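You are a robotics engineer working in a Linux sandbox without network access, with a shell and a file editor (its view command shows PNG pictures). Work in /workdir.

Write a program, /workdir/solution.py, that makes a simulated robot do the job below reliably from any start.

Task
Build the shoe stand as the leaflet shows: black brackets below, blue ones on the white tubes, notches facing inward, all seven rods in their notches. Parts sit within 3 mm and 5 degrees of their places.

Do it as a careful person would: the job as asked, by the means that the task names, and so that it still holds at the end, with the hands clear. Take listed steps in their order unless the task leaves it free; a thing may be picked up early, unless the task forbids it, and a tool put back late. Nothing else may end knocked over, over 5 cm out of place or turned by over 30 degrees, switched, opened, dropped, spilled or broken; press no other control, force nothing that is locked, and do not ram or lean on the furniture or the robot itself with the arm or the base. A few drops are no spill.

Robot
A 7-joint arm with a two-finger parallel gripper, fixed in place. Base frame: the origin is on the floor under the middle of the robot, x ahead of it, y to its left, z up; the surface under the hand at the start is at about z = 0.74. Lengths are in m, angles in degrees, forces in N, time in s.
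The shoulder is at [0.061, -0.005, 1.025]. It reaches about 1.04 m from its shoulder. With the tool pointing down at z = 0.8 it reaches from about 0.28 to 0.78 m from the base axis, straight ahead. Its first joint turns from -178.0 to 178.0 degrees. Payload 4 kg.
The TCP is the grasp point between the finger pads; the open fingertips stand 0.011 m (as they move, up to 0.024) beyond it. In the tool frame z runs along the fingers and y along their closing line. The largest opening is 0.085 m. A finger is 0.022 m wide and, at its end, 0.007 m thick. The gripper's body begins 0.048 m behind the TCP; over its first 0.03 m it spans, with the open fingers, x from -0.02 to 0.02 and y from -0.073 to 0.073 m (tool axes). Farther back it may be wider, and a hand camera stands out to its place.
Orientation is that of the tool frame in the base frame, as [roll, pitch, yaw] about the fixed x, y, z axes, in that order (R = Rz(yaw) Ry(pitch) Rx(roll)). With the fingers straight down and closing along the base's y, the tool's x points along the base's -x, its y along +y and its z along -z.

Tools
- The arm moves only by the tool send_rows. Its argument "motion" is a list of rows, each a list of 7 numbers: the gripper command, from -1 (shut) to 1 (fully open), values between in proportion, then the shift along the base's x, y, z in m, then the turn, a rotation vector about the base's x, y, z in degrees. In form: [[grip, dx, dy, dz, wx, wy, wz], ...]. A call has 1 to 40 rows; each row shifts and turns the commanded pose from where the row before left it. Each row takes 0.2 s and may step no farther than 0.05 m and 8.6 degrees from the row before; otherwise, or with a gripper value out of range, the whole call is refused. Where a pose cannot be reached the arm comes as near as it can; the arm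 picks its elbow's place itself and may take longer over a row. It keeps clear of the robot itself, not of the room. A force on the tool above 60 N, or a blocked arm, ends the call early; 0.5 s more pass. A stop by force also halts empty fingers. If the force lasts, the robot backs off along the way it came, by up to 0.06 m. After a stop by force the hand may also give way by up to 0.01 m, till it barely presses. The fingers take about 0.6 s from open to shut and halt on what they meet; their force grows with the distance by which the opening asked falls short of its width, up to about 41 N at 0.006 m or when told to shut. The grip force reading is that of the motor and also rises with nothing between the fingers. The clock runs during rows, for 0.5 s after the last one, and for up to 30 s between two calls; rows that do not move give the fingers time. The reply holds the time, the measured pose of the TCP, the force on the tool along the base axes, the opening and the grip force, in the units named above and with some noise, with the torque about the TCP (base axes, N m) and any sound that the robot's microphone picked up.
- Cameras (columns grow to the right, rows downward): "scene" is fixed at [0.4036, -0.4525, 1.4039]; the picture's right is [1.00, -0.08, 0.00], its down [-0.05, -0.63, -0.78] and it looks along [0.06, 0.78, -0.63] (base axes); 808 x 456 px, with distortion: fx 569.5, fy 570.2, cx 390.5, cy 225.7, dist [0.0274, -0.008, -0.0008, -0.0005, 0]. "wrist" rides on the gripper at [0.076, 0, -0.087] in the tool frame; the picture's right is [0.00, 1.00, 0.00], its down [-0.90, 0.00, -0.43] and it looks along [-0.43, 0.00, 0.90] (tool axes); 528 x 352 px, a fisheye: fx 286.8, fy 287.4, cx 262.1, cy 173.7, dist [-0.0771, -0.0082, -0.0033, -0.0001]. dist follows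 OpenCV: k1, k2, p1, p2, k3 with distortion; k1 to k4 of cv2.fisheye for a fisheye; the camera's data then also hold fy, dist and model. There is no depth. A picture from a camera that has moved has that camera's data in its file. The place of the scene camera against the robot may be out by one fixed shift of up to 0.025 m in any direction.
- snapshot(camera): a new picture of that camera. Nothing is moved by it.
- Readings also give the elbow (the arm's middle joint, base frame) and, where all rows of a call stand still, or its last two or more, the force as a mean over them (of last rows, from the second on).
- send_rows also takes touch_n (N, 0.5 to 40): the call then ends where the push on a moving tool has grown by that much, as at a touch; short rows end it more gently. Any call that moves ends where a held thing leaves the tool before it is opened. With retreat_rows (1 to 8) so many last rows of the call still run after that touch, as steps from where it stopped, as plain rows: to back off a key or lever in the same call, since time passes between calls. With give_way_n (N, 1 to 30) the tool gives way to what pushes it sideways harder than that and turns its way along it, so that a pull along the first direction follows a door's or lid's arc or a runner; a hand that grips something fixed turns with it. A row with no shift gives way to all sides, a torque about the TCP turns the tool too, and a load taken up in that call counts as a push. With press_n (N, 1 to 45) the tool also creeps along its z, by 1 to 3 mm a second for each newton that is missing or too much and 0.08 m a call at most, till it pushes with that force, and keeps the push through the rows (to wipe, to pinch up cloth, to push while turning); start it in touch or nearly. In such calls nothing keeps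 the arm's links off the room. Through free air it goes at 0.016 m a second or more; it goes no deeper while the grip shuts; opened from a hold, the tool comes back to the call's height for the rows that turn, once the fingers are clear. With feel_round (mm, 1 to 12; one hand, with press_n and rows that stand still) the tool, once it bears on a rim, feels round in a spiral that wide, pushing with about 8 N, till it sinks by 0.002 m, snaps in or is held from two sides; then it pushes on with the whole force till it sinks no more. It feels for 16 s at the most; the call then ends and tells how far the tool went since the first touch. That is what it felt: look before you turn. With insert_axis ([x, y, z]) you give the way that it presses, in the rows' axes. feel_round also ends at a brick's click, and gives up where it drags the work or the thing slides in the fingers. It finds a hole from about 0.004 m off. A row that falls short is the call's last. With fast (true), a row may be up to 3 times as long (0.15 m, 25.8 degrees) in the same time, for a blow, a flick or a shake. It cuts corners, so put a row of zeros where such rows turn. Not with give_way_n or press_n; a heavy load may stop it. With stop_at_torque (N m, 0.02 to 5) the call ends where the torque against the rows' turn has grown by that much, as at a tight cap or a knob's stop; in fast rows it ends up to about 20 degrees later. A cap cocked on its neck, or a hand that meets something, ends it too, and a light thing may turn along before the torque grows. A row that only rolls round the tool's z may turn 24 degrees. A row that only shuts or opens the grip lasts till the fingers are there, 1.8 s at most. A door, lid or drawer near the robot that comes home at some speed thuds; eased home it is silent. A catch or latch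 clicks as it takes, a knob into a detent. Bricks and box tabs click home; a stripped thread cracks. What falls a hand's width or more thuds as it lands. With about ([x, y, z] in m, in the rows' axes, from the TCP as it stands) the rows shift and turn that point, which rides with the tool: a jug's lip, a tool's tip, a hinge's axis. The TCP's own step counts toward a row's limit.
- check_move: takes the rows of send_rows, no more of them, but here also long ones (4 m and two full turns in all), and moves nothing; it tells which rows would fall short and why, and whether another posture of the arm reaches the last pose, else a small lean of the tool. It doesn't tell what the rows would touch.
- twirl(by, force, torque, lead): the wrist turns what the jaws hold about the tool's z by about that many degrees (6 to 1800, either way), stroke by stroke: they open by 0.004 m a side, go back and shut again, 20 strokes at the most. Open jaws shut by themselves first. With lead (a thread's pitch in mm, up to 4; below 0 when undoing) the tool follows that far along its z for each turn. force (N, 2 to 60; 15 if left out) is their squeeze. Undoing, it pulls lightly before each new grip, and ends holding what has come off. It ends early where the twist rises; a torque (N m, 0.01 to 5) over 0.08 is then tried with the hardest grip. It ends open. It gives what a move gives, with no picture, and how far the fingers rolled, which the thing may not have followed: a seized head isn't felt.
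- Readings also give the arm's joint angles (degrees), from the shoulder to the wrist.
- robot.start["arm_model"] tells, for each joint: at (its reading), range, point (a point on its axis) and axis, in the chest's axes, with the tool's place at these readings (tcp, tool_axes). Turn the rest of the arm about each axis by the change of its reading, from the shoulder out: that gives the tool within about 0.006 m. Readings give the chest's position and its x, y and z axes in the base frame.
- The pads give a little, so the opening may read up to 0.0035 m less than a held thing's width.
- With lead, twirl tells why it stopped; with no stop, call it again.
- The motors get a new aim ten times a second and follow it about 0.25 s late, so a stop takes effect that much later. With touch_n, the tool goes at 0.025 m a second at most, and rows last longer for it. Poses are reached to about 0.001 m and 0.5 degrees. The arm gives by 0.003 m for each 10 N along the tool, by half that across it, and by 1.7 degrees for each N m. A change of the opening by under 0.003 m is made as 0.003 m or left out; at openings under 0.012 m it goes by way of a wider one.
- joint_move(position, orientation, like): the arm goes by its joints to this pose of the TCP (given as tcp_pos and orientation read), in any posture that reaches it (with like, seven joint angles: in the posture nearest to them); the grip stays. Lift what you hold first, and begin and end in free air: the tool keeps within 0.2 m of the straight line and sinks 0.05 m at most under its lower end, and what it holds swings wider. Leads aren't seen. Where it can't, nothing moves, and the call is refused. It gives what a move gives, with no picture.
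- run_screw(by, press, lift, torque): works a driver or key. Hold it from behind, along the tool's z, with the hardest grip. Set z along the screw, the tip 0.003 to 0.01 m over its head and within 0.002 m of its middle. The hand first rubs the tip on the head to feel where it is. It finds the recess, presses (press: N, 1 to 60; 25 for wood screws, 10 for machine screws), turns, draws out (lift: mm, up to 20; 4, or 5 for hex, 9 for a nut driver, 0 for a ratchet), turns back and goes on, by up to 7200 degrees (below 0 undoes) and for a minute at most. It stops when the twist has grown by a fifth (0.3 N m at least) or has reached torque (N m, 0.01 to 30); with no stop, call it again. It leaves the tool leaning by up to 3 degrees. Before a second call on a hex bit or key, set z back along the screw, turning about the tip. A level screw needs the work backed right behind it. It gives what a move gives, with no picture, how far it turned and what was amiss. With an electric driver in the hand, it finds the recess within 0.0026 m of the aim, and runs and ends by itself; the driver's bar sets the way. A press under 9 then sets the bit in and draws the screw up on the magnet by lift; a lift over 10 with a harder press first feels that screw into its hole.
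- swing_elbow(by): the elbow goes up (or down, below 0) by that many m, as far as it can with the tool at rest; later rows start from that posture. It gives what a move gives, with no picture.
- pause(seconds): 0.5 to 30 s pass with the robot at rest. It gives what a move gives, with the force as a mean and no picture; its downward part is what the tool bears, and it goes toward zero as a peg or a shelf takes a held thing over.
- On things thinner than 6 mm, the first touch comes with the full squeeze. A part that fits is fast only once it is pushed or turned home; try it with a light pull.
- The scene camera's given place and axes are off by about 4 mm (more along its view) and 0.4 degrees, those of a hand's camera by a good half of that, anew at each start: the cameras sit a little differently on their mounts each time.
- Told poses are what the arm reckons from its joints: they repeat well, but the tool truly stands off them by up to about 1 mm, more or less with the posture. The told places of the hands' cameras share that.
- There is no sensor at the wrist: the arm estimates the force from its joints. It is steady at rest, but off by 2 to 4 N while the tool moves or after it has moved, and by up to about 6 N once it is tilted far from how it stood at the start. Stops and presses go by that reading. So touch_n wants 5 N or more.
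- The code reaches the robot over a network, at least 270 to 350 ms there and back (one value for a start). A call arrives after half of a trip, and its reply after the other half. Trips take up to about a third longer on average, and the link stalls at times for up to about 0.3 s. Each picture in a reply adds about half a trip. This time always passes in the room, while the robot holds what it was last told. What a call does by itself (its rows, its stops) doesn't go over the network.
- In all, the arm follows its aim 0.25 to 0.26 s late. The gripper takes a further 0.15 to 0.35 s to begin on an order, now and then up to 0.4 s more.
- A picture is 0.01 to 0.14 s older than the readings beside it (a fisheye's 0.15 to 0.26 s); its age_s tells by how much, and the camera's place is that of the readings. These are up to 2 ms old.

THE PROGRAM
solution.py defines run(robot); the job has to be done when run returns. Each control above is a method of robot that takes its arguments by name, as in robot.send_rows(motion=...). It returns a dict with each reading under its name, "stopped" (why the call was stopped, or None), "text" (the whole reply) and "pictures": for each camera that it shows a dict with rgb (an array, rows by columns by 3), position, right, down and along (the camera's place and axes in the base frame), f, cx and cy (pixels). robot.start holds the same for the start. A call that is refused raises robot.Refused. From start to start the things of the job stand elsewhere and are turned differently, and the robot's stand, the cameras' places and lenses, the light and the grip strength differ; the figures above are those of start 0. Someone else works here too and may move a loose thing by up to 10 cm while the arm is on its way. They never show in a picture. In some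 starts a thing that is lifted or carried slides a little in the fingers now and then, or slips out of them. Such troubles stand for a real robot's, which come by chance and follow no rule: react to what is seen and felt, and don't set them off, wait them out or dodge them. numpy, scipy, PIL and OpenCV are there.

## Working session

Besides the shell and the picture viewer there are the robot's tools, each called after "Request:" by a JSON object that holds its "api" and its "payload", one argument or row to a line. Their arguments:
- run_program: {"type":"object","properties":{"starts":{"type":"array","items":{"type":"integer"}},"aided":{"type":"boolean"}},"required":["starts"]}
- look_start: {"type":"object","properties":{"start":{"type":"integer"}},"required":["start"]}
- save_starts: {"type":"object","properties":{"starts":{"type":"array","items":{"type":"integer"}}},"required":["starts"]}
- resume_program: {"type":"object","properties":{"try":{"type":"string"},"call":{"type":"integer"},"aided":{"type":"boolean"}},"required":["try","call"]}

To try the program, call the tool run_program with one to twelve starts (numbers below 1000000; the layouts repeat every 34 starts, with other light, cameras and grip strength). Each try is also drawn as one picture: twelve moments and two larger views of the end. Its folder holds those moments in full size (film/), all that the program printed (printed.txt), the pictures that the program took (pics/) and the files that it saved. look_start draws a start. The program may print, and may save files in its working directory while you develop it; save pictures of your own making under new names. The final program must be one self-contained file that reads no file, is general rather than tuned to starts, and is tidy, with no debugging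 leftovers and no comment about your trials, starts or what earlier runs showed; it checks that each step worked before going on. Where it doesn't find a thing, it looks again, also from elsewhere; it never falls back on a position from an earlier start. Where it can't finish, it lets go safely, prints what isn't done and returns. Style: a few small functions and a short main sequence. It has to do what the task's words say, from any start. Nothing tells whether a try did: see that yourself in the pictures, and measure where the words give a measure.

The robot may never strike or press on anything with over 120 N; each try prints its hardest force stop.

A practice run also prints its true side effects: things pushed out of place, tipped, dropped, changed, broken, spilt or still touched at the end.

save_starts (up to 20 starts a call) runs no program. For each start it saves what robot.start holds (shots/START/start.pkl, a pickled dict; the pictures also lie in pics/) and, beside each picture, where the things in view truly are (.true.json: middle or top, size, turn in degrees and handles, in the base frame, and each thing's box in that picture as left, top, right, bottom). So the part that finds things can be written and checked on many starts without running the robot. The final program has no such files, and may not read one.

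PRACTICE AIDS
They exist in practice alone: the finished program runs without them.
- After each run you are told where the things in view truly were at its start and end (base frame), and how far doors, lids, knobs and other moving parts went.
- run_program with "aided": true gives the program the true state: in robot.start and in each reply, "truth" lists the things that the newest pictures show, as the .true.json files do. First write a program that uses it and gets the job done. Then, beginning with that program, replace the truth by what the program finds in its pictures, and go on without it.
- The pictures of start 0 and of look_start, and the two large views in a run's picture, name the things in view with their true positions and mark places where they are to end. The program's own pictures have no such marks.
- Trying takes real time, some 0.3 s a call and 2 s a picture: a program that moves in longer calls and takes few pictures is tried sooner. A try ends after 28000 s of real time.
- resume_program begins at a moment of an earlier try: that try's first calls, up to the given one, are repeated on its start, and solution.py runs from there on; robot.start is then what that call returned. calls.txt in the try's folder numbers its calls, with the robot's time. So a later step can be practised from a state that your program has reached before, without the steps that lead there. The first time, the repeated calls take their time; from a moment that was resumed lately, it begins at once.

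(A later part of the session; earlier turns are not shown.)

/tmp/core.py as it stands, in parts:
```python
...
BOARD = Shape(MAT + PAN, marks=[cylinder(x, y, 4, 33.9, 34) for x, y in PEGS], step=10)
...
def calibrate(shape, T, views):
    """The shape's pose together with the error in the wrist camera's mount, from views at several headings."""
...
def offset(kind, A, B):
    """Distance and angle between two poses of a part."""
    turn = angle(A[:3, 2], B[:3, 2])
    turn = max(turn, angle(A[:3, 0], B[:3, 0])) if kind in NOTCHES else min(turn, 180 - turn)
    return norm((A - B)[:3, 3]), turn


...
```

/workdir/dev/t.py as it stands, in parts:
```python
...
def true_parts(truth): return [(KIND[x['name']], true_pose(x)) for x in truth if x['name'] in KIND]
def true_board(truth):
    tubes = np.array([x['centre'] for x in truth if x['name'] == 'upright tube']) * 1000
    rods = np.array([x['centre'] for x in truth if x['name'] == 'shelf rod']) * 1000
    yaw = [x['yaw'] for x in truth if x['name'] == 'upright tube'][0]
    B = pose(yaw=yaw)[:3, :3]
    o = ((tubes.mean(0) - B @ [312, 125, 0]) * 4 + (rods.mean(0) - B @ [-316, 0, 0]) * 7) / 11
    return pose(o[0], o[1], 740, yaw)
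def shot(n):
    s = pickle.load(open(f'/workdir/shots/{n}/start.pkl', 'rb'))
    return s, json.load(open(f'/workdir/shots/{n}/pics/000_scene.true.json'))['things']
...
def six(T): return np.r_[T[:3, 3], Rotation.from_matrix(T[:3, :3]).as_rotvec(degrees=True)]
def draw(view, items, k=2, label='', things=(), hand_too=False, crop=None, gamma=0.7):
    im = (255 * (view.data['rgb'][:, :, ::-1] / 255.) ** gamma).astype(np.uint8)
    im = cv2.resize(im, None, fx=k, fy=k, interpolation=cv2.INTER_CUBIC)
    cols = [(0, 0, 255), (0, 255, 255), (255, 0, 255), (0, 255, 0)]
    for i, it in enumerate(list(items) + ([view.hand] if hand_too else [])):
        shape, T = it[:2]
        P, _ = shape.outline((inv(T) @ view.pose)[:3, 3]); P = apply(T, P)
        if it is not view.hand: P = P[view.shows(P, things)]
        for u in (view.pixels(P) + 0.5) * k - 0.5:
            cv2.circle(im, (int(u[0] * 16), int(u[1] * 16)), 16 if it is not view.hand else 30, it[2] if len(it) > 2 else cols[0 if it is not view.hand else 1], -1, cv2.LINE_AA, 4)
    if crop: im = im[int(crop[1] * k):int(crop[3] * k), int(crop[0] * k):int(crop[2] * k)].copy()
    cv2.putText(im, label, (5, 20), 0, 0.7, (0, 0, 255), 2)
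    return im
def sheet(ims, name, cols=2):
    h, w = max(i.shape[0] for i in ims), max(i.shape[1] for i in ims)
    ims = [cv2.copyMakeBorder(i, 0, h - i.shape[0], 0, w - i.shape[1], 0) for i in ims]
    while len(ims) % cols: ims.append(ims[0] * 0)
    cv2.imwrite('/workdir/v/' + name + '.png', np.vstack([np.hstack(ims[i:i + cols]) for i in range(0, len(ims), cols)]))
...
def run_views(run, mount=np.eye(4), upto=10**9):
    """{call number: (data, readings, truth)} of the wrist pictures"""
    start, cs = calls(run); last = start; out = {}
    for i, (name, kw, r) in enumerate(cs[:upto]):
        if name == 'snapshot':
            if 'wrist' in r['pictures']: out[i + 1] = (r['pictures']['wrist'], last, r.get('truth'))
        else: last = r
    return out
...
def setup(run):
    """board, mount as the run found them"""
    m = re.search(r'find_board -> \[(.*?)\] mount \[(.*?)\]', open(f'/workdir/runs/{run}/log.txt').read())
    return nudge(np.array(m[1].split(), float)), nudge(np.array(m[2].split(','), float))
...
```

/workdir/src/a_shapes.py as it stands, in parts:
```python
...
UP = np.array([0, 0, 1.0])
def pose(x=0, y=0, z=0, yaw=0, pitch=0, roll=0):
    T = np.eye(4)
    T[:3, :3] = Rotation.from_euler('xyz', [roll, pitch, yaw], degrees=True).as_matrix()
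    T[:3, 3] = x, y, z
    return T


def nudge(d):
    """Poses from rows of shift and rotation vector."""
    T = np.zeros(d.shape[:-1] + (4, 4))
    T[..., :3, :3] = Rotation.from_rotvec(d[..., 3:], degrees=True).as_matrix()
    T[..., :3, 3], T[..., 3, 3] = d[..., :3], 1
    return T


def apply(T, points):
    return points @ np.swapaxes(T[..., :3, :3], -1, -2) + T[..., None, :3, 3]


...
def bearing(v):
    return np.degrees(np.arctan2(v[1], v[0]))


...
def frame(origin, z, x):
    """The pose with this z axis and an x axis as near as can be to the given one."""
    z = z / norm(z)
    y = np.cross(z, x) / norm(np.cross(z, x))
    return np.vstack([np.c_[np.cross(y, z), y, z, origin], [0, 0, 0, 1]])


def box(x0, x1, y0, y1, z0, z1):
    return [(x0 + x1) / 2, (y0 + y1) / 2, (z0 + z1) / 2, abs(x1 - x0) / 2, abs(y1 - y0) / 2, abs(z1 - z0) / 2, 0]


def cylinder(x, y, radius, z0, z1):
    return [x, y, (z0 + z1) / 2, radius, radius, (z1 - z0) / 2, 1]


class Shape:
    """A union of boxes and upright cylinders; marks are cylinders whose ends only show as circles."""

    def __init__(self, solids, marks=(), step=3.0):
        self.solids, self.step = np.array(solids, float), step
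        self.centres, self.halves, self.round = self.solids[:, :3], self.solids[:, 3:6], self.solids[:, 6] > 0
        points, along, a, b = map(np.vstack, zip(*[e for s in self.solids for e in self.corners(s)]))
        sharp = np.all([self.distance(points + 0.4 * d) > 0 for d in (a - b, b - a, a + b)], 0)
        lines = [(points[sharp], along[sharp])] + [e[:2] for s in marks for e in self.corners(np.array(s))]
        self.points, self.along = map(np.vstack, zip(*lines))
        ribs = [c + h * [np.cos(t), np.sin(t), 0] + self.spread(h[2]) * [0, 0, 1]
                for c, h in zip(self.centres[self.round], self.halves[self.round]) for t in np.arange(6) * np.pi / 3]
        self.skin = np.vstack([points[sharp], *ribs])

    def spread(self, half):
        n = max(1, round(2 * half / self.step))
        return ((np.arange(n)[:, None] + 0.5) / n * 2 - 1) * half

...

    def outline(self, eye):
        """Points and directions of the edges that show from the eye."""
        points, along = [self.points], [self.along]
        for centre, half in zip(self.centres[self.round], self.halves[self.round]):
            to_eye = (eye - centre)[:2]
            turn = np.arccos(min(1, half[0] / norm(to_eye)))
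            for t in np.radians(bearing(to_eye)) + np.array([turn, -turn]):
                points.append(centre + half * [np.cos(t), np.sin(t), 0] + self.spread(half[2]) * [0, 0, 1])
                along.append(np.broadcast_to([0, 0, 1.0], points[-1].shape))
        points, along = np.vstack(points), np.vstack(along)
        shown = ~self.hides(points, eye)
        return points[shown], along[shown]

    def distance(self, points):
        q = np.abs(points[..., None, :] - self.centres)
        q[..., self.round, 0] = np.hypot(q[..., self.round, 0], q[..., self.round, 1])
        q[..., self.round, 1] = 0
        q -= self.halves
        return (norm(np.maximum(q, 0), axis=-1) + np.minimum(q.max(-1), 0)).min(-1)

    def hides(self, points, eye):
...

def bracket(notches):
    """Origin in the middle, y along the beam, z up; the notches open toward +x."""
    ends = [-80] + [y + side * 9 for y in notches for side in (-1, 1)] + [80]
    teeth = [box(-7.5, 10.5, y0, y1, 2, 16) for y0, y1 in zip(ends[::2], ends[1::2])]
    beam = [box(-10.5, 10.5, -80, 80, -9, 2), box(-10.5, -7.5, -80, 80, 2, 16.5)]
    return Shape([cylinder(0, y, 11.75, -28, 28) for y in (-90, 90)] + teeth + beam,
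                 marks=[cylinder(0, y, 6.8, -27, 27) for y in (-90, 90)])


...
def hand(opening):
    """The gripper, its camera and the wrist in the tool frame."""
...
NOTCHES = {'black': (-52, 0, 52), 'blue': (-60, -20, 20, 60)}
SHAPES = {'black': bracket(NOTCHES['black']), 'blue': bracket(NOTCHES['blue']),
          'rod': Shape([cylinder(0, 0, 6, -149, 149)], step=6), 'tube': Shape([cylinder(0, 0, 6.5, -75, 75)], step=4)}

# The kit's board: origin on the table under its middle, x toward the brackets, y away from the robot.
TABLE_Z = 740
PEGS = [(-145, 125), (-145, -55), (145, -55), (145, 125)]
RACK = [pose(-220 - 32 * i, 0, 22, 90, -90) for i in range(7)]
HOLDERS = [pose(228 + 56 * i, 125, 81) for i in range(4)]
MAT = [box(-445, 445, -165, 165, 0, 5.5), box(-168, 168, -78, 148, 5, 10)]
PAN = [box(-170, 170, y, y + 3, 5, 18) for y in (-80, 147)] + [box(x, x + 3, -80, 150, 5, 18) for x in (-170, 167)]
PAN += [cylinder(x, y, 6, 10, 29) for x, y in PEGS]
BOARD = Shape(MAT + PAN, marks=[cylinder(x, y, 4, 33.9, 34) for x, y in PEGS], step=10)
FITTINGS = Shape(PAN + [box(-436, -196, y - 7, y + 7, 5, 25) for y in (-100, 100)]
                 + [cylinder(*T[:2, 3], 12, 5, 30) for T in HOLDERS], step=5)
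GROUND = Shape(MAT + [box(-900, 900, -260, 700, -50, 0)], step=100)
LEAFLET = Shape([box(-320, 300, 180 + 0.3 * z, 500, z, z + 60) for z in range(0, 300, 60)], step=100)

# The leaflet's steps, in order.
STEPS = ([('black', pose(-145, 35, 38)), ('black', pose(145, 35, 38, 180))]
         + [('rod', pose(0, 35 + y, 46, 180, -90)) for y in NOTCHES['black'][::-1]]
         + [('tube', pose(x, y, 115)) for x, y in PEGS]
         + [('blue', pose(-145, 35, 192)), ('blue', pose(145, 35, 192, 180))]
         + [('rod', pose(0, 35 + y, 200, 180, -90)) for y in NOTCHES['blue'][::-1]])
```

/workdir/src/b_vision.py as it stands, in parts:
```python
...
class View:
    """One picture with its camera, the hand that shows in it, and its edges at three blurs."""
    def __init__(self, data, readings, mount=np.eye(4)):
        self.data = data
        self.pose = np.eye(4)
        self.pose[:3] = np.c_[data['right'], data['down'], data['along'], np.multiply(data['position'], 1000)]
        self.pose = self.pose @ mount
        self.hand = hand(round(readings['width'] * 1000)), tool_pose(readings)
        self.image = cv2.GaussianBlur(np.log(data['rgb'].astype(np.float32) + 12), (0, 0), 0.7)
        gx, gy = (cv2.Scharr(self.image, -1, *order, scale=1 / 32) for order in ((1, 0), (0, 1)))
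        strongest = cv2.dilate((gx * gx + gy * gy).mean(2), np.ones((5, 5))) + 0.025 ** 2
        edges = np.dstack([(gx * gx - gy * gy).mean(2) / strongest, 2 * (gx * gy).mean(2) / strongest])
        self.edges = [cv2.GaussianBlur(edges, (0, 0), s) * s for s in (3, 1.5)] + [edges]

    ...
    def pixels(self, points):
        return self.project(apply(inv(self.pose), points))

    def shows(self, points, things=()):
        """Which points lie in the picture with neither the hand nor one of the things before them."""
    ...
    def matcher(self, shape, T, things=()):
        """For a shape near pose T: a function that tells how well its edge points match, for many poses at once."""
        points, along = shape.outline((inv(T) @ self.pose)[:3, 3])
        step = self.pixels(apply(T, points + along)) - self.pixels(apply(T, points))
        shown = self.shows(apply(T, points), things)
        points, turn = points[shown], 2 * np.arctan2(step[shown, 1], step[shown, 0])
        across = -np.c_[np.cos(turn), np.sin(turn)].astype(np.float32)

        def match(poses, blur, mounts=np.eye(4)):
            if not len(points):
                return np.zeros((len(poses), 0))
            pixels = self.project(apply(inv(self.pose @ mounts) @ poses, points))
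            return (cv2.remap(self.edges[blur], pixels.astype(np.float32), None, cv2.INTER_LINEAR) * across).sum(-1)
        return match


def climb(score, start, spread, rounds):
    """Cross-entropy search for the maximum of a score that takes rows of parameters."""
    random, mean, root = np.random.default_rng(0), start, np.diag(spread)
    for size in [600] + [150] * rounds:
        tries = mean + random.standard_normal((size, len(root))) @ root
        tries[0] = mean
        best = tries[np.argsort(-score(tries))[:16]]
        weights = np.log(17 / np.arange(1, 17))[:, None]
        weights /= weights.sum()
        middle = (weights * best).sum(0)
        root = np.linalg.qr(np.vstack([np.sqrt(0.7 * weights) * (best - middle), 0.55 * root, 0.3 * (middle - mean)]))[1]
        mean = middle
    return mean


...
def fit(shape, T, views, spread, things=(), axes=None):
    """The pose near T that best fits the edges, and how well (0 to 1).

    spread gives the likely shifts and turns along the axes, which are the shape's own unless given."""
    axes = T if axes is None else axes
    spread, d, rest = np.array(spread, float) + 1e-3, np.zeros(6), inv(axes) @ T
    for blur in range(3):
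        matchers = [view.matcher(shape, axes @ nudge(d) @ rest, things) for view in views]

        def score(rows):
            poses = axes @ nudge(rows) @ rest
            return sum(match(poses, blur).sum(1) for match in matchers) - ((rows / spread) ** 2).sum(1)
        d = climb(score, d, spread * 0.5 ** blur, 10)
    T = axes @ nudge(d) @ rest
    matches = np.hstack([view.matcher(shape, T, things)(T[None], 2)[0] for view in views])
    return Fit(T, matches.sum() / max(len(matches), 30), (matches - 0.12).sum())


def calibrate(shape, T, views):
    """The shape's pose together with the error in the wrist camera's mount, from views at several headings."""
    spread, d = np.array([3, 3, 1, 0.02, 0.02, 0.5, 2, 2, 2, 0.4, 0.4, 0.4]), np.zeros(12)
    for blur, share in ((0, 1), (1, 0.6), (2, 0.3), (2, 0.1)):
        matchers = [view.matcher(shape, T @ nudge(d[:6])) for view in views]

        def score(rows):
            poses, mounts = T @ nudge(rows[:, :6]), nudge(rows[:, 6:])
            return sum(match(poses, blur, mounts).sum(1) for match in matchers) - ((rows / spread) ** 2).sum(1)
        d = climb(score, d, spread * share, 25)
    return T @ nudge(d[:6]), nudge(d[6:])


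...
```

```bash
cd /workdir && python - <<'EOF'
import re
p='src/a_shapes.py'; s=open(p).read()
s=s.replace('''    def __init__(self, solids, marks=(), step=3.0):
        self.solids, self.step = np.array(solids, float), step
''','''    def __init__(self, solids, marks=(), step=3.0, gleam=0):
        self.solids, self.step, self.gleam = np.array(solids, float), step, gleam
''')
old=s[s.index('    def outline(self, eye):'):s.index('    def distance(self, points):')]
new='''    def outline(self, eye):
        """Rows for the edges that show from the eye: point, direction, and the way to the brighter side if known."""
        rows = [np.c_[self.edges, np.zeros((len(self.edges), 3))]]
        for centre, half in zip(self.centres[self.round], self.halves[self.round]):
            to_eye = (eye - centre)[:2]
            rim = np.arccos(min(1, half[0] / norm(to_eye)))
            for turn in (rim, -rim, self.gleam, -self.gleam)[:4 if self.gleam else 2]:
                out = pose(yaw=bearing(to_eye) + np.degrees(turn))[:3, 0]
                points = centre + half * out + self.spread(half[2]) * UP
                brighter = np.cross(out, UP) * np.sign(turn) * (abs(turn) == self.gleam)
                rows.append(np.hstack(np.broadcast_arrays(points, UP, brighter)))
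        rows = np.vstack(rows)
        return rows[~self.hides(rows[:, :3], eye)].reshape(-1, 3, 3)

'''
s=s.replace(old,new)
s=s.replace("        self.points, self.along = map(np.vstack, zip(*lines))\n","        self.edges = np.vstack([np.hstack(line) for line in lines])\n")
s=s.replace("cylinder(0, 0, 6, -149, 149)], step=6)","cylinder(0, 0, 6, -149, 149)], step=6, gleam=0.55)")
open(p,'w').write(s)
p='src/b_vision.py'; s=open(p).read()
s=s.replace('''        edges = np.dstack([(gx * gx - gy * gy).mean(2) / strongest, 2 * (gx * gy).mean(2) / strongest])
''','''        edges = np.dstack([(gx * gx - gy * gy).mean(2) / strongest, 2 * (gx * gy).mean(2) / strongest,
                           gx.mean(2) / np.sqrt(strongest), gy.mean(2) / np.sqrt(strongest)])
''')
old=s[s.index("        points, along = shape.outline((inv(T)"):s.index("        def match(poses")]
new='''        rows = shape.outline((inv(T) @ self.pose)[:3, 3])
        points, along, brighter = np.moveaxis(rows[self.shows(apply(T, rows[:, 0]), things)], 1, 0)
        along, brighter = (self.pixels(apply(T, points + d)) - self.pixels(apply(T, points)) for d in (along, brighter))
        turn = np.arctan2(along[:, 1], along[:, 0])
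        normal = np.c_[-np.sin(turn), np.cos(turn)]
        side = np.sign((normal * brighter).sum(1, keepdims=True))
        across = np.c_[-np.c_[np.cos(2 * turn), np.sin(2 * turn)] * (side == 0), normal * side].astype(np.float32)

'''
s=s.replace(old,new)
open(p,'w').write(s)
p='dev/t.py'; s=open(p).read()
s=s.replace("P, _ = shape.outline((inv(T) @ view.pose)[:3, 3]);","P = shape.outline((inv(T) @ view.pose)[:3, 3])[:, 0];")
open(p,'w').write(s)
EOF
cd dev && cat > t10.py <<'EOF'
from t import *
KD=sys.argv[1]
def mk(g):
    return Shape([cylinder(0,0,6,-149,149)],step=6,gleam=g) if KD=='rod' else Shape([cylinder(0, 0, 6.5, -75, 75)], step=4, gleam=g)
variants={str(g):mk(g) for g in eval(sys.argv[2])}
import collections
res=collections.defaultdict(list)
for run in ('010_start1','010_start6','010_start12'):
    B,M=setup(run); rv=run_views(run)
    log=open(f'/workdir/runs/{run}/log.txt').read()
    groups=[]
    for m in re.finditer(r'^\[(\d+) [^\]]*\]\s+fit '+KD+r' (\d+) v', log, re.M):
        g=(int(m[1]),int(m[2]))
        if g not in groups and g[1] in (2,6): groups.append(g)
    for end,n in groups[:16]:
        ks=[k for k in rv if k<=end][-n:]
        views=[View(rv[k][0],rv[k][1],M) for k in ks]
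        parts=true_parts(rv[ks[0 if n==2 else 2]][2])
        for i,(kind,T) in enumerate(parts):
            if kind!=KD: continue
            if n==2 and norm((views[-1].hand[1]-T)[:2,3])>25: continue
            things=[(FITTINGS,B)]+[(SHAPES[k],S) for j,(k,S) in enumerate(parts) if j!=i]
            where=('survey' if n==6 else 'close')+(' placed' if abs((inv(B)@T)[0,3])<170 else ' loose')
            for off in (2,-2):
                T0=T@nudge(np.array([0,off,off,0,0,0]))
                for name,sh in variants.items():
                    f=fit(sh,T0,views,[1.4,1.4,3,.6,.6,0],things)
                    res[where,name].append(np.r_[six(inv(T)@f.pose)[:5],f.quality*10])
for k,v in sorted(res.items()):
        v=np.array(v); print(k,len(v),'rms',np.sqrt((v[:,:5]**2).mean(0)),'max',abs(v[:,:5]).max(0),'q',np.percentile(v[:,5],[0,10,50]))
EOF
python t10.py rod '[.35,.55,.75]' & python t10.py tube '[0,.6,1.1]' > /tmp/tube.txt; wait; cat /tmp/tube.txt
```

```text
('close loose', '0.35') 30 rms [0.6 0.9 2.  0.2 0.2] max [1.1 1.8 3.9 0.3 0.5] q [5.7 5.9 6.2]
('close loose', '0.55') 30 rms [0.6 0.5 2.  0.3 0.2] max [1.2 1.4 4.3 0.5 0.4] q [4.9 5.1 5.5]
('close loose', '0.75') 30 rms [0.9 1.  1.8 0.3 0.2] max [1.7 1.6 3.9 0.5 0.4] q [4.8 5.  5.1]
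('close placed', '0.35') 14 rms [0.7 0.5 1.2 0.4 0.2] max [1.8 0.6 1.8 0.6 0.6] q [5.1 5.1 5.3]
('close placed', '0.55') 14 rms [0.4 0.5 1.2 0.4 0.2] max [1.1 0.7 1.8 0.6 0.4] q [6.3 6.3 6.4]
('close placed', '0.75') 14 rms [0.6 0.4 1.  0.5 0.2] max [1.2 0.6 2.1 0.7 0.3] q [5.1 5.1 5.4]
('survey loose', '0.35') 202 rms [1.4 0.8 0.6 0.2 0.2] max [2.2 2.2 2.1 0.3 0.5] q [4.7 4.8 5.4]
('survey loose', '0.55') 202 rms [1.1 0.7 0.6 0.2 0.1] max [2.  2.2 1.9 0.4 0.3] q [5.  5.4 6. ]
('survey loose', '0.75') 202 rms [0.7 0.8 0.6 0.2 0.1] max [1.6 3.4 2.4 0.7 0.4] q [4.5 5.4 6. ]
('survey placed', '0.35') 22 rms [0.4 1.6 0.8 0.3 0.3] max [0.7 2.4 1.6 0.5 0.8] q [3.1 3.3 3.8]
('survey placed', '0.55') 22 rms [0.3 1.3 0.9 0.3 0.4] max [0.7 2.1 1.5 0.7 0.8] q [3.3 3.4 4. ]
('survey placed', '0.75') 22 rms [0.4 1.4 0.9 0.4 0.2] max [0.8 2.2 1.6 0.7 0.6] q [3.  3.  3.3]
('close loose', '0') 8 rms [0.7 0.5 1.5 0.2 0.1] max [1.1 0.9 2.2 0.4 0.1] q [5.  5.1 5.4]
('close loose', '0.6') 8 rms [0.8 1.2 2.1 0.3 0.9] max [1.6 2.1 2.8 0.4 1.2] q [3.8 3.9 4.1]
('close loose', '1.1') 8 rms [0.7 0.5 2.2 0.1 0.1] max [1.  1.  3.5 0.2 0.2] q [5.5 5.5 5.8]
('close placed', '0') 8 rms [0.5 0.6 1.8 0.5 0.1] max [0.8 1.1 3.  0.7 0.1] q [5.2 5.3 6.1]
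('close placed', '0.6') 8 rms [0.8 1.4 2.6 0.7 0.5] max [1.4 3.3 4.5 1.1 1.3] q [3.7 3.9 4.3]
('close placed', '1.1') 8 rms [0.6 1.  2.8 0.5 0.1] max [0.9 1.3 4.9 0.8 0.2] q [5.8 5.9 6.9]
('survey loose', '0') 128 rms [1.1 0.7 1.  0.3 0.2] max [2.9 2.1 2.2 1.  0.7] q [3.4 3.7 3.9]
('survey loose', '0.6') 128 rms [1.4 1.7 1.2 0.7 0.4] max [3.5 4.6 3.6 1.5 0.9] q [1.5 1.7 2. ]
('survey loose', '1.1') 128 rms [1.  1.  1.  0.4 0.4] max [2.5 2.9 2.4 1.6 1.8] q [1.5 1.8 2. ]
('survey placed', '0') 16 rms [2.2 1.2 3.3 0.2 0.2] max [3.2 2.7 6.3 0.4 0.3] q [3.1 3.1 3.6]
('survey placed', '0.6') 16 rms [1.9 2.6 4.6 0.3 0.4] max [3.5 6.8 7.5 0.6 0.7] q [0.9 1.1 1.9]
('survey placed', '1.1') 16 rms [2.  1.8 6.2 0.4 0.3] max [ 4.   4.2 10.2  0.9  0.7] q [0.2 0.7 2.2]
```

```bash
cd /workdir/dev && cat > t9.py <<'EOF'
from t import *
ims=[]
for run,ks in (('010_start6',(82,60,209,230,217)),('010_start1',(83,66,24))):
    B,M=setup(run); rv=run_views(run)
    for k in ks:
        k=min(rv,key=lambda j:abs(j-k))
        d,r,truth=rv[k]; v=View(d,r,M)
        parts=true_parts(truth)
        kind,T=min(parts,key=lambda p:norm((p[1]-v.hand[1])[:2,3]))
        if kind not in('rod','tube'): kind,T=[p for p in parts if p[0]=='tube'][1]
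        h=149 if kind=='rod' else 75
        ends=apply(T,np.array([[0,0,h],[0,0,-h]]))
        px=v.pixels(ends)
        for u in px:
            if 20<u[0]<500 and 10<u[1]<340:
                c=(max(0,u[0]-30),max(0,u[1]-30),u[0]+30,u[1]+30)
                ims+=[draw(v,[],5,f'{k} {kind}',crop=c),draw(v,[(SHAPES[kind],T)],5,'',crop=c)]
sheet(ims,'a',6)
EOF
python t9.py
```

```text
(no output)
```

View /workdir/v/a.png

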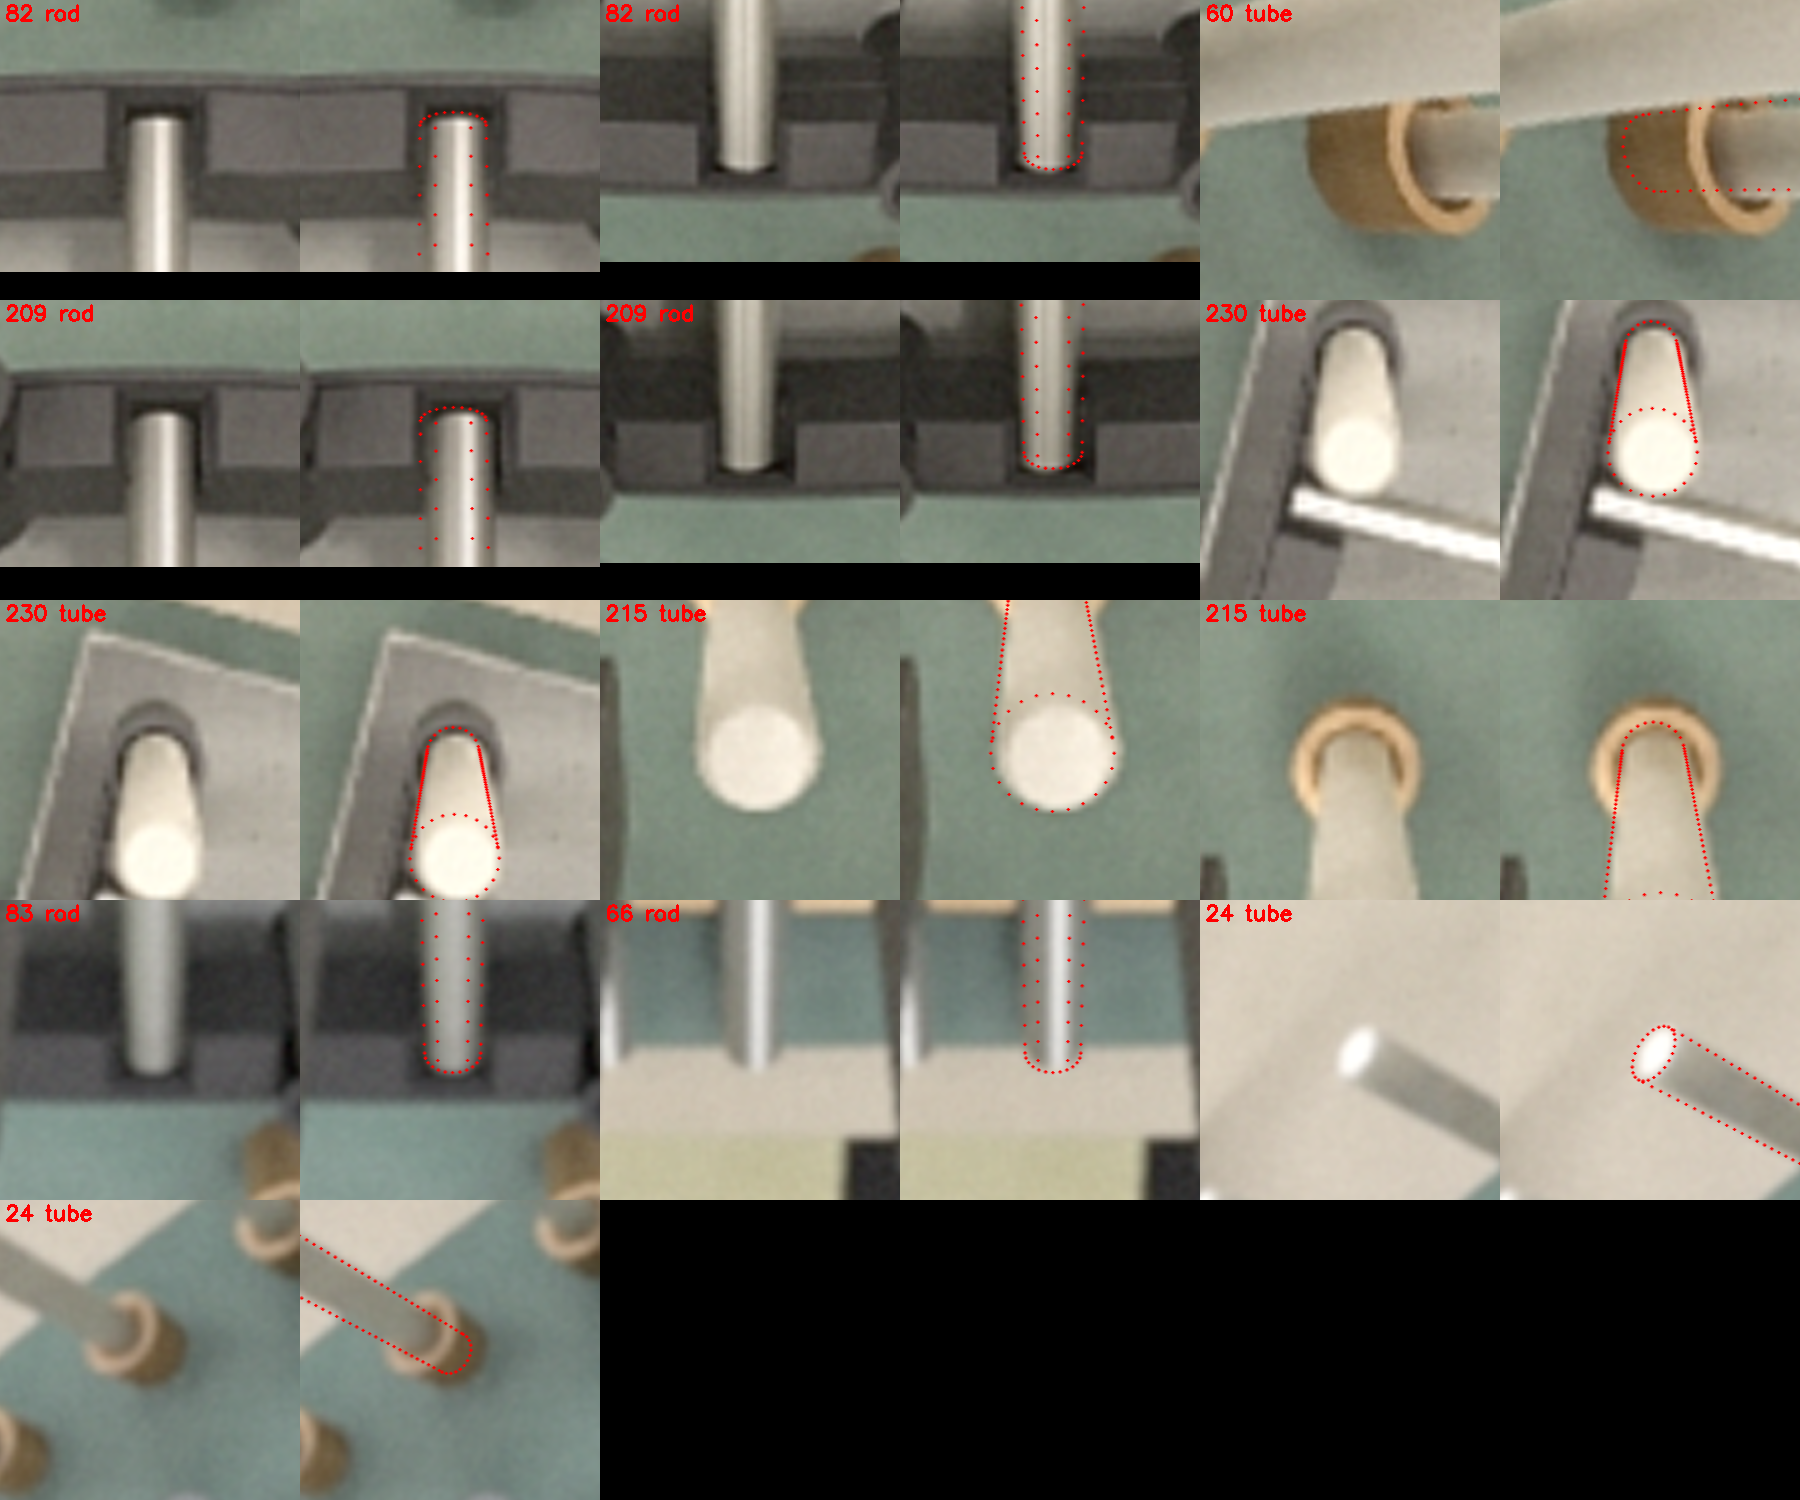

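```bash
cd /workdir/dev && sed -i 's/return Shape(\[cylinder(0,0,6,-149,149)\],step=6,gleam=g) if KD==.rod. else .*/return Shape([cylinder(0,0,6,-148,148)],[cylinder(0,0,g,-149,149)],step=6,gleam=.55) if KD=="rod" else Shape([cylinder(0, 0, 6.5, -74, 74)],[cylinder(0,0,g,-75,75)], step=4)/' t10.py && (python t10.py rod '[4.5,5.2]' & python t10.py tube '[5,5.7]' > /tmp/tube.txt; wait; cat /tmp/tube.txt)
cat > t11.py <<'EOF'
from t import *
for run in ('009_start4','009_start12','010_start1','010_start6','010_start12'):
    try: rv=run_views(run)
    except Exception as e: print(run,e); continue
    ks=sorted(rv); views=[View(rv[k][0],rv[k][1]) for k in ks[:10]]
    n=int(run.split('start')[1]); Bt=true_board(shot(n)[1]) if 0 else true_board(rv[ks[5]][2])
    B,M=setup(run)
    for name,sel in (('4',[0,1,2,3]),('6',[0,1,2,3,4,8]),('10',range(10))):
        T,mount=calibrate(BOARD,Bt@pose(1,1,0,.3),[views[i] for i in sel])
        print(run,name,six(inv(Bt)@T).round(2).tolist(),six(mount).round(2).tolist())
EOF
python t11.py
```

```text
('close loose', '4.5') 30 rms [0.5 0.5 1.8 0.3 0.2] max [0.8 1.4 5.2 0.5 0.4] q [5.  5.  5.4]
('close loose', '5.2') 30 rms [0.5 0.5 1.1 0.3 0.2] max [0.8 1.4 2.7 0.5 0.4] q [4.9 4.9 5.3]
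('close placed', '4.5') 14 rms [1.  0.5 1.  0.4 0.2] max [1.5 0.7 1.7 0.6 0.4] q [6.3 6.4 6.4]
('close placed', '5.2') 14 rms [0.8 0.5 1.1 0.4 0.2] max [1.5 0.7 1.6 0.6 0.3] q [6.3 6.3 6.4]
('survey loose', '4.5') 202 rms [1.4 0.8 1.  0.2 0.1] max [ 2.2  2.3 11.6  0.4  0.3] q [4.7 5.1 5.6]
('survey loose', '5.2') 202 rms [1.3 0.8 0.5 0.2 0.1] max [2.2 2.3 1.9 0.5 0.4] q [4.6 5.  5.5]
('survey placed', '4.5') 22 rms [0.7 1.1 1.  0.3 0.2] max [1.3 1.8 1.7 0.6 0.5] q [3.2 3.3 3.7]
('survey placed', '5.2') 22 rms [0.6 1.2 1.  0.3 0.2] max [1.  1.8 1.8 0.6 0.5] q [3.2 3.3 3.7]
('close loose', '5') 8 rms [0.7 0.5 2.3 0.2 0.1] max [1.1 0.9 3.5 0.3 0.1] q [4.5 4.6 4.9]
('close loose', '5.7') 8 rms [0.7 0.5 1.8 0.3 0.1] max [1.1 1.  2.8 0.5 0.1] q [5.2 5.2 5.5]
('close placed', '5') 8 rms [0.5 0.6 2.5 0.4 0.1] max [0.8 1.  3.9 0.6 0.1] q [4.7 4.8 5.2]
('close placed', '5.7') 8 rms [0.5 0.6 2.5 0.6 0.1] max [0.8 1.  4.3 0.8 0.2] q [5.3 5.4 5.5]
('survey loose', '5') 128 rms [1.1 0.7 0.7 0.3 0.2] max [2.9 2.  1.9 0.9 0.8] q [3.7 3.9 4.1]
('survey loose', '5.7') 128 rms [1.1 0.7 0.7 0.3 0.2] max [2.9 1.9 1.9 1.  0.9] q [3.8 4.1 4.3]
('survey placed', '5') 16 rms [2.2 1.2 4.  0.2 0.2] max [3.2 2.6 7.1 0.4 0.3] q [3.  3.1 3.5]
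('survey placed', '5.7') 16 rms [2.2 1.2 4.  0.2 0.2] max [3.2 2.6 7.1 0.4 0.3] q [3.  3.1 3.5]Traceback (most recent call last):
  File "/workdir/dev/t11.py", line 6, in <module>
    n=int(run.split('start')[1]); Bt=true_board(shot(n)[1]) if 0 else true_board(rv[ks[5]][2])
                                                                                    ~~^^^
IndexError: list index out of range
```

```bash
cd /workdir/dev && sed -i "s/('009_start4','009_start12',/(/" t11.py && python t11.py
```

```text
010_start1 4 [0.69, 0.26, 0.73, -0.0, 0.0, 0.09] [-0.1, -1.46, 2.17, -0.15, 0.03, -0.12]
010_start1 6 [0.54, 0.23, 0.32, -0.0, -0.0, -0.01] [-0.03, -1.21, 2.46, -0.1, 0.04, -0.03]
010_start1 10 [0.5, 0.23, 0.48, -0.01, 0.0, -0.02] [0.41, -0.85, 2.11, -0.07, -0.04, -0.03]
010_start6 4 [0.75, -0.22, 0.96, -0.0, -0.0, -0.06] [-0.52, -0.84, 3.04, -0.0, 0.05, -0.2]
010_start6 6 [0.77, -0.19, 0.58, 0.0, -0.01, -0.02] [-0.48, -0.64, 3.33, 0.03, 0.03, -0.24]
010_start6 10 [0.76, -0.17, 1.17, -0.0, -0.01, -0.01] [-0.05, -0.59, 2.57, 0.03, -0.04, -0.26]
010_start12 4 [-0.18, -0.25, 0.2, -0.01, -0.0, 0.16] [0.73, -0.33, 0.39, 0.1, -0.15, -0.18]
010_start12 6 [-0.22, -0.23, 0.21, 0.0, 0.0, 0.06] [0.75, -0.33, 0.26, 0.09, -0.15, -0.08]
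010_start12 10 [-0.27, -0.21, -0.04, -0.01, -0.01, 0.01] [1.11, 0.38, 0.3, 0.2, -0.21, -0.04]
```

```bash
cd /workdir && python - <<'EOF'
p='src/a_shapes.py'; s=open(p).read()
s=s.replace('''    """A union of boxes and upright cylinders; marks are cylinders whose ends only show as circles."""
''','''    """A union of boxes and upright cylinders.

    Marks are cylinders whose ends only show as circles; gleam is the half-angle of a shiny cylinder's highlight."""
''')
s=s.replace('''def bracket(notches):''','''class Group:
    """Shapes, each with its pose, that move as one."""

    def __init__(self, things):
        self.things = things

    def outline(self, eye):
        eyes = [apply(inv(T), eye)[0] for _, T in self.things]
        rows = np.vstack([shape.outline(own) @ T[:3, :3].T + np.outer([1, 0, 0], T[:3, 3])
                          for (shape, T), own in zip(self.things, eyes)])
        for (shape, T), own in zip(self.things, eyes):
            rows = rows[~shape.hides(apply(inv(T), rows[:, 0]), own)]
        return rows


def bracket(notches):''')
old=s[s.index("SHAPES = {"):s.index("LEAFLET =")]
new='''SHAPES = {'black': bracket(NOTCHES['black']), 'blue': bracket(NOTCHES['blue']),
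          'rod': Shape([cylinder(0, 0, 6, -148, 148)], [cylinder(0, 0, 5.2, -149, 149)], step=6, gleam=0.55),
          'tube': Shape([cylinder(0, 0, 6.5, -74, 74)], [cylinder(0, 0, 5.7, -75, 75)], step=4)}

# The kit's board: origin on the table under its middle, x toward the brackets, y away from the robot.
# The base pan lies loose on it and has the same frame until it is moved.
TABLE_Z = 740
PEGS = [(-145, 125), (-145, -55), (145, -55), (145, 125)]
RACK = [pose(-220 - 32 * i, 0, 22, 90, -90) for i in range(7)]
HOLDERS = [pose(228 + 56 * i, 125, 81) for i in range(4)]
MAT = box(-445, 445, -165, 165, 0, 5.5)
PAN = Shape([box(-168, 168, -78, 148, 5, 10)] + [cylinder(x, y, 6, 10, 29) for x, y in PEGS]
            + [box(-170, 170, y, y + 3, 5, 18) for y in (-80, 147)] + [box(x, x + 3, -80, 150, 5, 18) for x in (-170, 167)],
            [cylinder(x, y, 4, 33.9, 34) for x, y in PEGS], step=6)
BOARD = Shape([MAT, *PAN.solids], [cylinder(x, y, 4, 33.9, 34) for x, y in PEGS], step=10)
FITTINGS = Shape([box(-436, -196, y - 7, y + 7, 5, 25) for y in (-100, 100)]
                 + [cylinder(*T[:2, 3], 12, 5, 30) for T in HOLDERS], step=5)
GROUND = Shape([MAT, box(-900, 900, -260, 700, -50, 0)], step=100)
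'''
s=s.replace(old,new)
s=s.replace("# The leaflet's steps, in order.","# The leaflet's steps in their order, in the pan's frame.")
open(p,'w').write(s)

p='src/b_vision.py'; s=open(p).read()
s=s.replace('''def climb(score, start, spread, rounds):''','''def climb(score, start, spread, rounds, first=600):''')
s=s.replace("for size in [600] + [150] * rounds:","for size in [first] + [150] * rounds:")
s=s.replace("        d = climb(score, d, spread * 0.5 ** blur, 10)\n",
"        reach = np.minimum(spread, 8 if blur else np.inf) * 0.5 ** blur\n        d = climb(score, d, reach, 10, int(600 * np.prod(np.maximum(1, reach / 10))))\n")
s=s.replace('''def calibrate(shape''','''def track(shape, T, views, near, far, things=(), axes=None):
    """The fit near T, unless one farther off is clearly better."""
    near, far = (fit(shape, T, views, spread, things, axes) for spread in (near, far))
    return far if far.support > 1.08 * near.support + 5 else near


def calibrate(shape''')
open(p,'w').write(s)
EOF
cd dev && cat > t12.py <<'EOF'
# pan tracking accuracy at hover views; seat qualities (occupied / empty) in surveys
from t import *
import collections
def true_pan(truth):
    x=[x for x in truth if x['name']=='base pan']
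    return pose(*np.multiply(x[0]['centre'],1000),x[0]['yaw'])@pose(0,-35,-20) if x else None
for run in sys.argv[1:]:
    B,M=setup(run); rv=run_views(run); ks=sorted(rv)
    B,M=calibrate(BOARD,B,[View(rv[k][0],rv[k][1]) for k in ks[:10]])
    log=open(f'/workdir/runs/{run}/log.txt').read()
    hov=sorted({int(m[1]) for m in re.finditer(r'^\[(\d+) .*HAND', log, re.M)})
    for k in hov:
        v=View(rv[k][0],rv[k][1],M); P=true_pan(rv[k][2]); parts=true_parts(rv[k][2])
        if P is None: continue
        built=[(kind,T) for kind,T in STEPS if any(kk==kind and offset(kind,S,P@T)[0]<5 for kk,S in parts)]
        held=min(parts,key=lambda p:norm((p[1]-v.hand[1])[:3,3]))
        t0=time.time()
        G=Group([(PAN,np.eye(4))]+[(SHAPES[kind],T) for kind,T in built])
        f=fit(G,P@pose(1.5,-1.5,0,.4),[v],[2,2,.7,0,0,.6],[(SHAPES[held[0]],held[1]),(FITTINGS,B)])
        at=(inv(P)@held[1])[:3,3]
        print(run,k,held[0],len(built),six(inv(P)@f.pose),'err at goal',(apply(inv(P)@f.pose,at)-at)[0],f'q {f.quality:.2f} s {f.support:.0f} {time.time()-t0:.1f}s')
EOF
python t12.py 010_start6 010_start12 010_start1
```

```text
010_start6 55 black 1 [ 1.  -2.4  0.1 -0.   0.  -0.2] err at goal [ 1.1 -2.9  0.1] q 0.53 s 56 0.1s
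010_start6 75 rod 2 [-0.2 -1.8 -0.5 -0.   0.  -0.4] err at goal [ 0.4 -1.8 -0.5] q 0.45 s 100 0.2s
010_start6 163 rod 2 [-0.1 -1.   0.3  0.   0.  -0.3] err at goal [ 0.3 -1.   0.3] q 0.48 s 103 0.2s
010_start6 182 rod 3 [ 1.7  0.5  2.2 -0.   0.  -0.1] err at goal [1.8 0.5 2.2] q 0.54 s 118 0.2s
010_start6 263 tube 7 [ 0.4 -0.7  1.6 -0.   0.  -0.2] err at goal [ 0.3 -1.1  1.6] q 0.39 s 485 0.8s
010_start6 283 tube 8 [ 0.8 -0.5  1.2 -0.   0.  -0.1] err at goal [ 1.1 -0.8  1.2] q 0.41 s 188 0.3s
010_start6 305 blue 9 [ 1.3 -0.4  1.2 -0.  -0.   0.2] err at goal [ 1.2 -1.   1.2] q 0.45 s 386 0.5s
010_start6 325 blue 10 [ 0.3 -0.5  1.6  0.   0.   0.5] err at goal [-0.   0.7  1.6] q 0.44 s 368 0.5s
010_start6 331 blue 10 [ 0.8 -0.3  1.9  0.   0.   0.4] err at goal [0.5 0.5 1.9] q 0.44 s 377 0.5s
010_start6 337 blue 10 [ 0.6 -0.3  1.6  0.   0.   0.4] err at goal [0.3 0.8 1.6] q 0.44 s 367 0.5s
010_start6 357 blue 10 [ 0.4 -0.2  1.8  0.   0.   0.5] err at goal [0.1 1.  1.8] q 0.44 s 379 0.6s
010_start6 377 blue 10 [ 0.6 -0.3  1.8  0.  -0.   0.4] err at goal [0.3 0.8 1.8] q 0.44 s 375 0.6s
010_start6 383 blue 10 [ 0.3 -0.4  1.6  0.   0.   0.5] err at goal [-0.   0.7  1.6] q 0.44 s 366 0.6s
010_start12 105 black 1 [ 0.5 -0.1  0.2 -0.   0.  -0. ] err at goal [ 0.5 -0.2  0.2] q 0.68 s 78 0.1s
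010_start12 125 rod 2 [ 2.1 -0.7 -0.4 -0.  -0.   1. ] err at goal [ 0.6 -0.7 -0.4] q 0.51 s 63 0.1s
010_start1 56 black 1 [ 0.8 -2.6 -0.5 -0.  -0.  -0. ] err at goal [ 0.8 -2.6 -0.5] q 0.64 s 70 0.1s
010_start1 76 rod 2 [ 3.1 -0.4 -0.1 -0.  -0.   1.1] err at goal [ 1.3 -0.4 -0.1] q 0.51 s 68 0.1s
```

```bash
cd /workdir/dev && cat > t9.py <<'EOF'
from t import *
ims=[]
for run,ks in (('010_start1',(56,76,63)),('010_start6',(55,263,305))):
    B,M=setup(run); rv=run_views(run); kk=sorted(rv)
    B,M=calibrate(BOARD,B,[View(rv[k][0],rv[k][1]) for k in kk[:10]])
    for k in ks:
        d,r,truth=rv[k]; v=View(d,r,M)
        parts=true_parts(truth)
        built=[(kind,T) for kind,T in STEPS if any(k2==kind and offset(kind,S,B@T)[0]<5 for k2,S in parts)]
        G=Group([(PAN,np.eye(4))]+[(SHAPES[kind],T) for kind,T in built])
        ims.append(draw(v,[(G,B)],2,str(k),things=[(SHAPES[k2],S) for k2,S in parts if not any(offset(k2,S,B@T)[0]<5 for _,T in built)]))
sheet(ims,'a',2)
EOF
python t9.py
```

```text
(no output)
```

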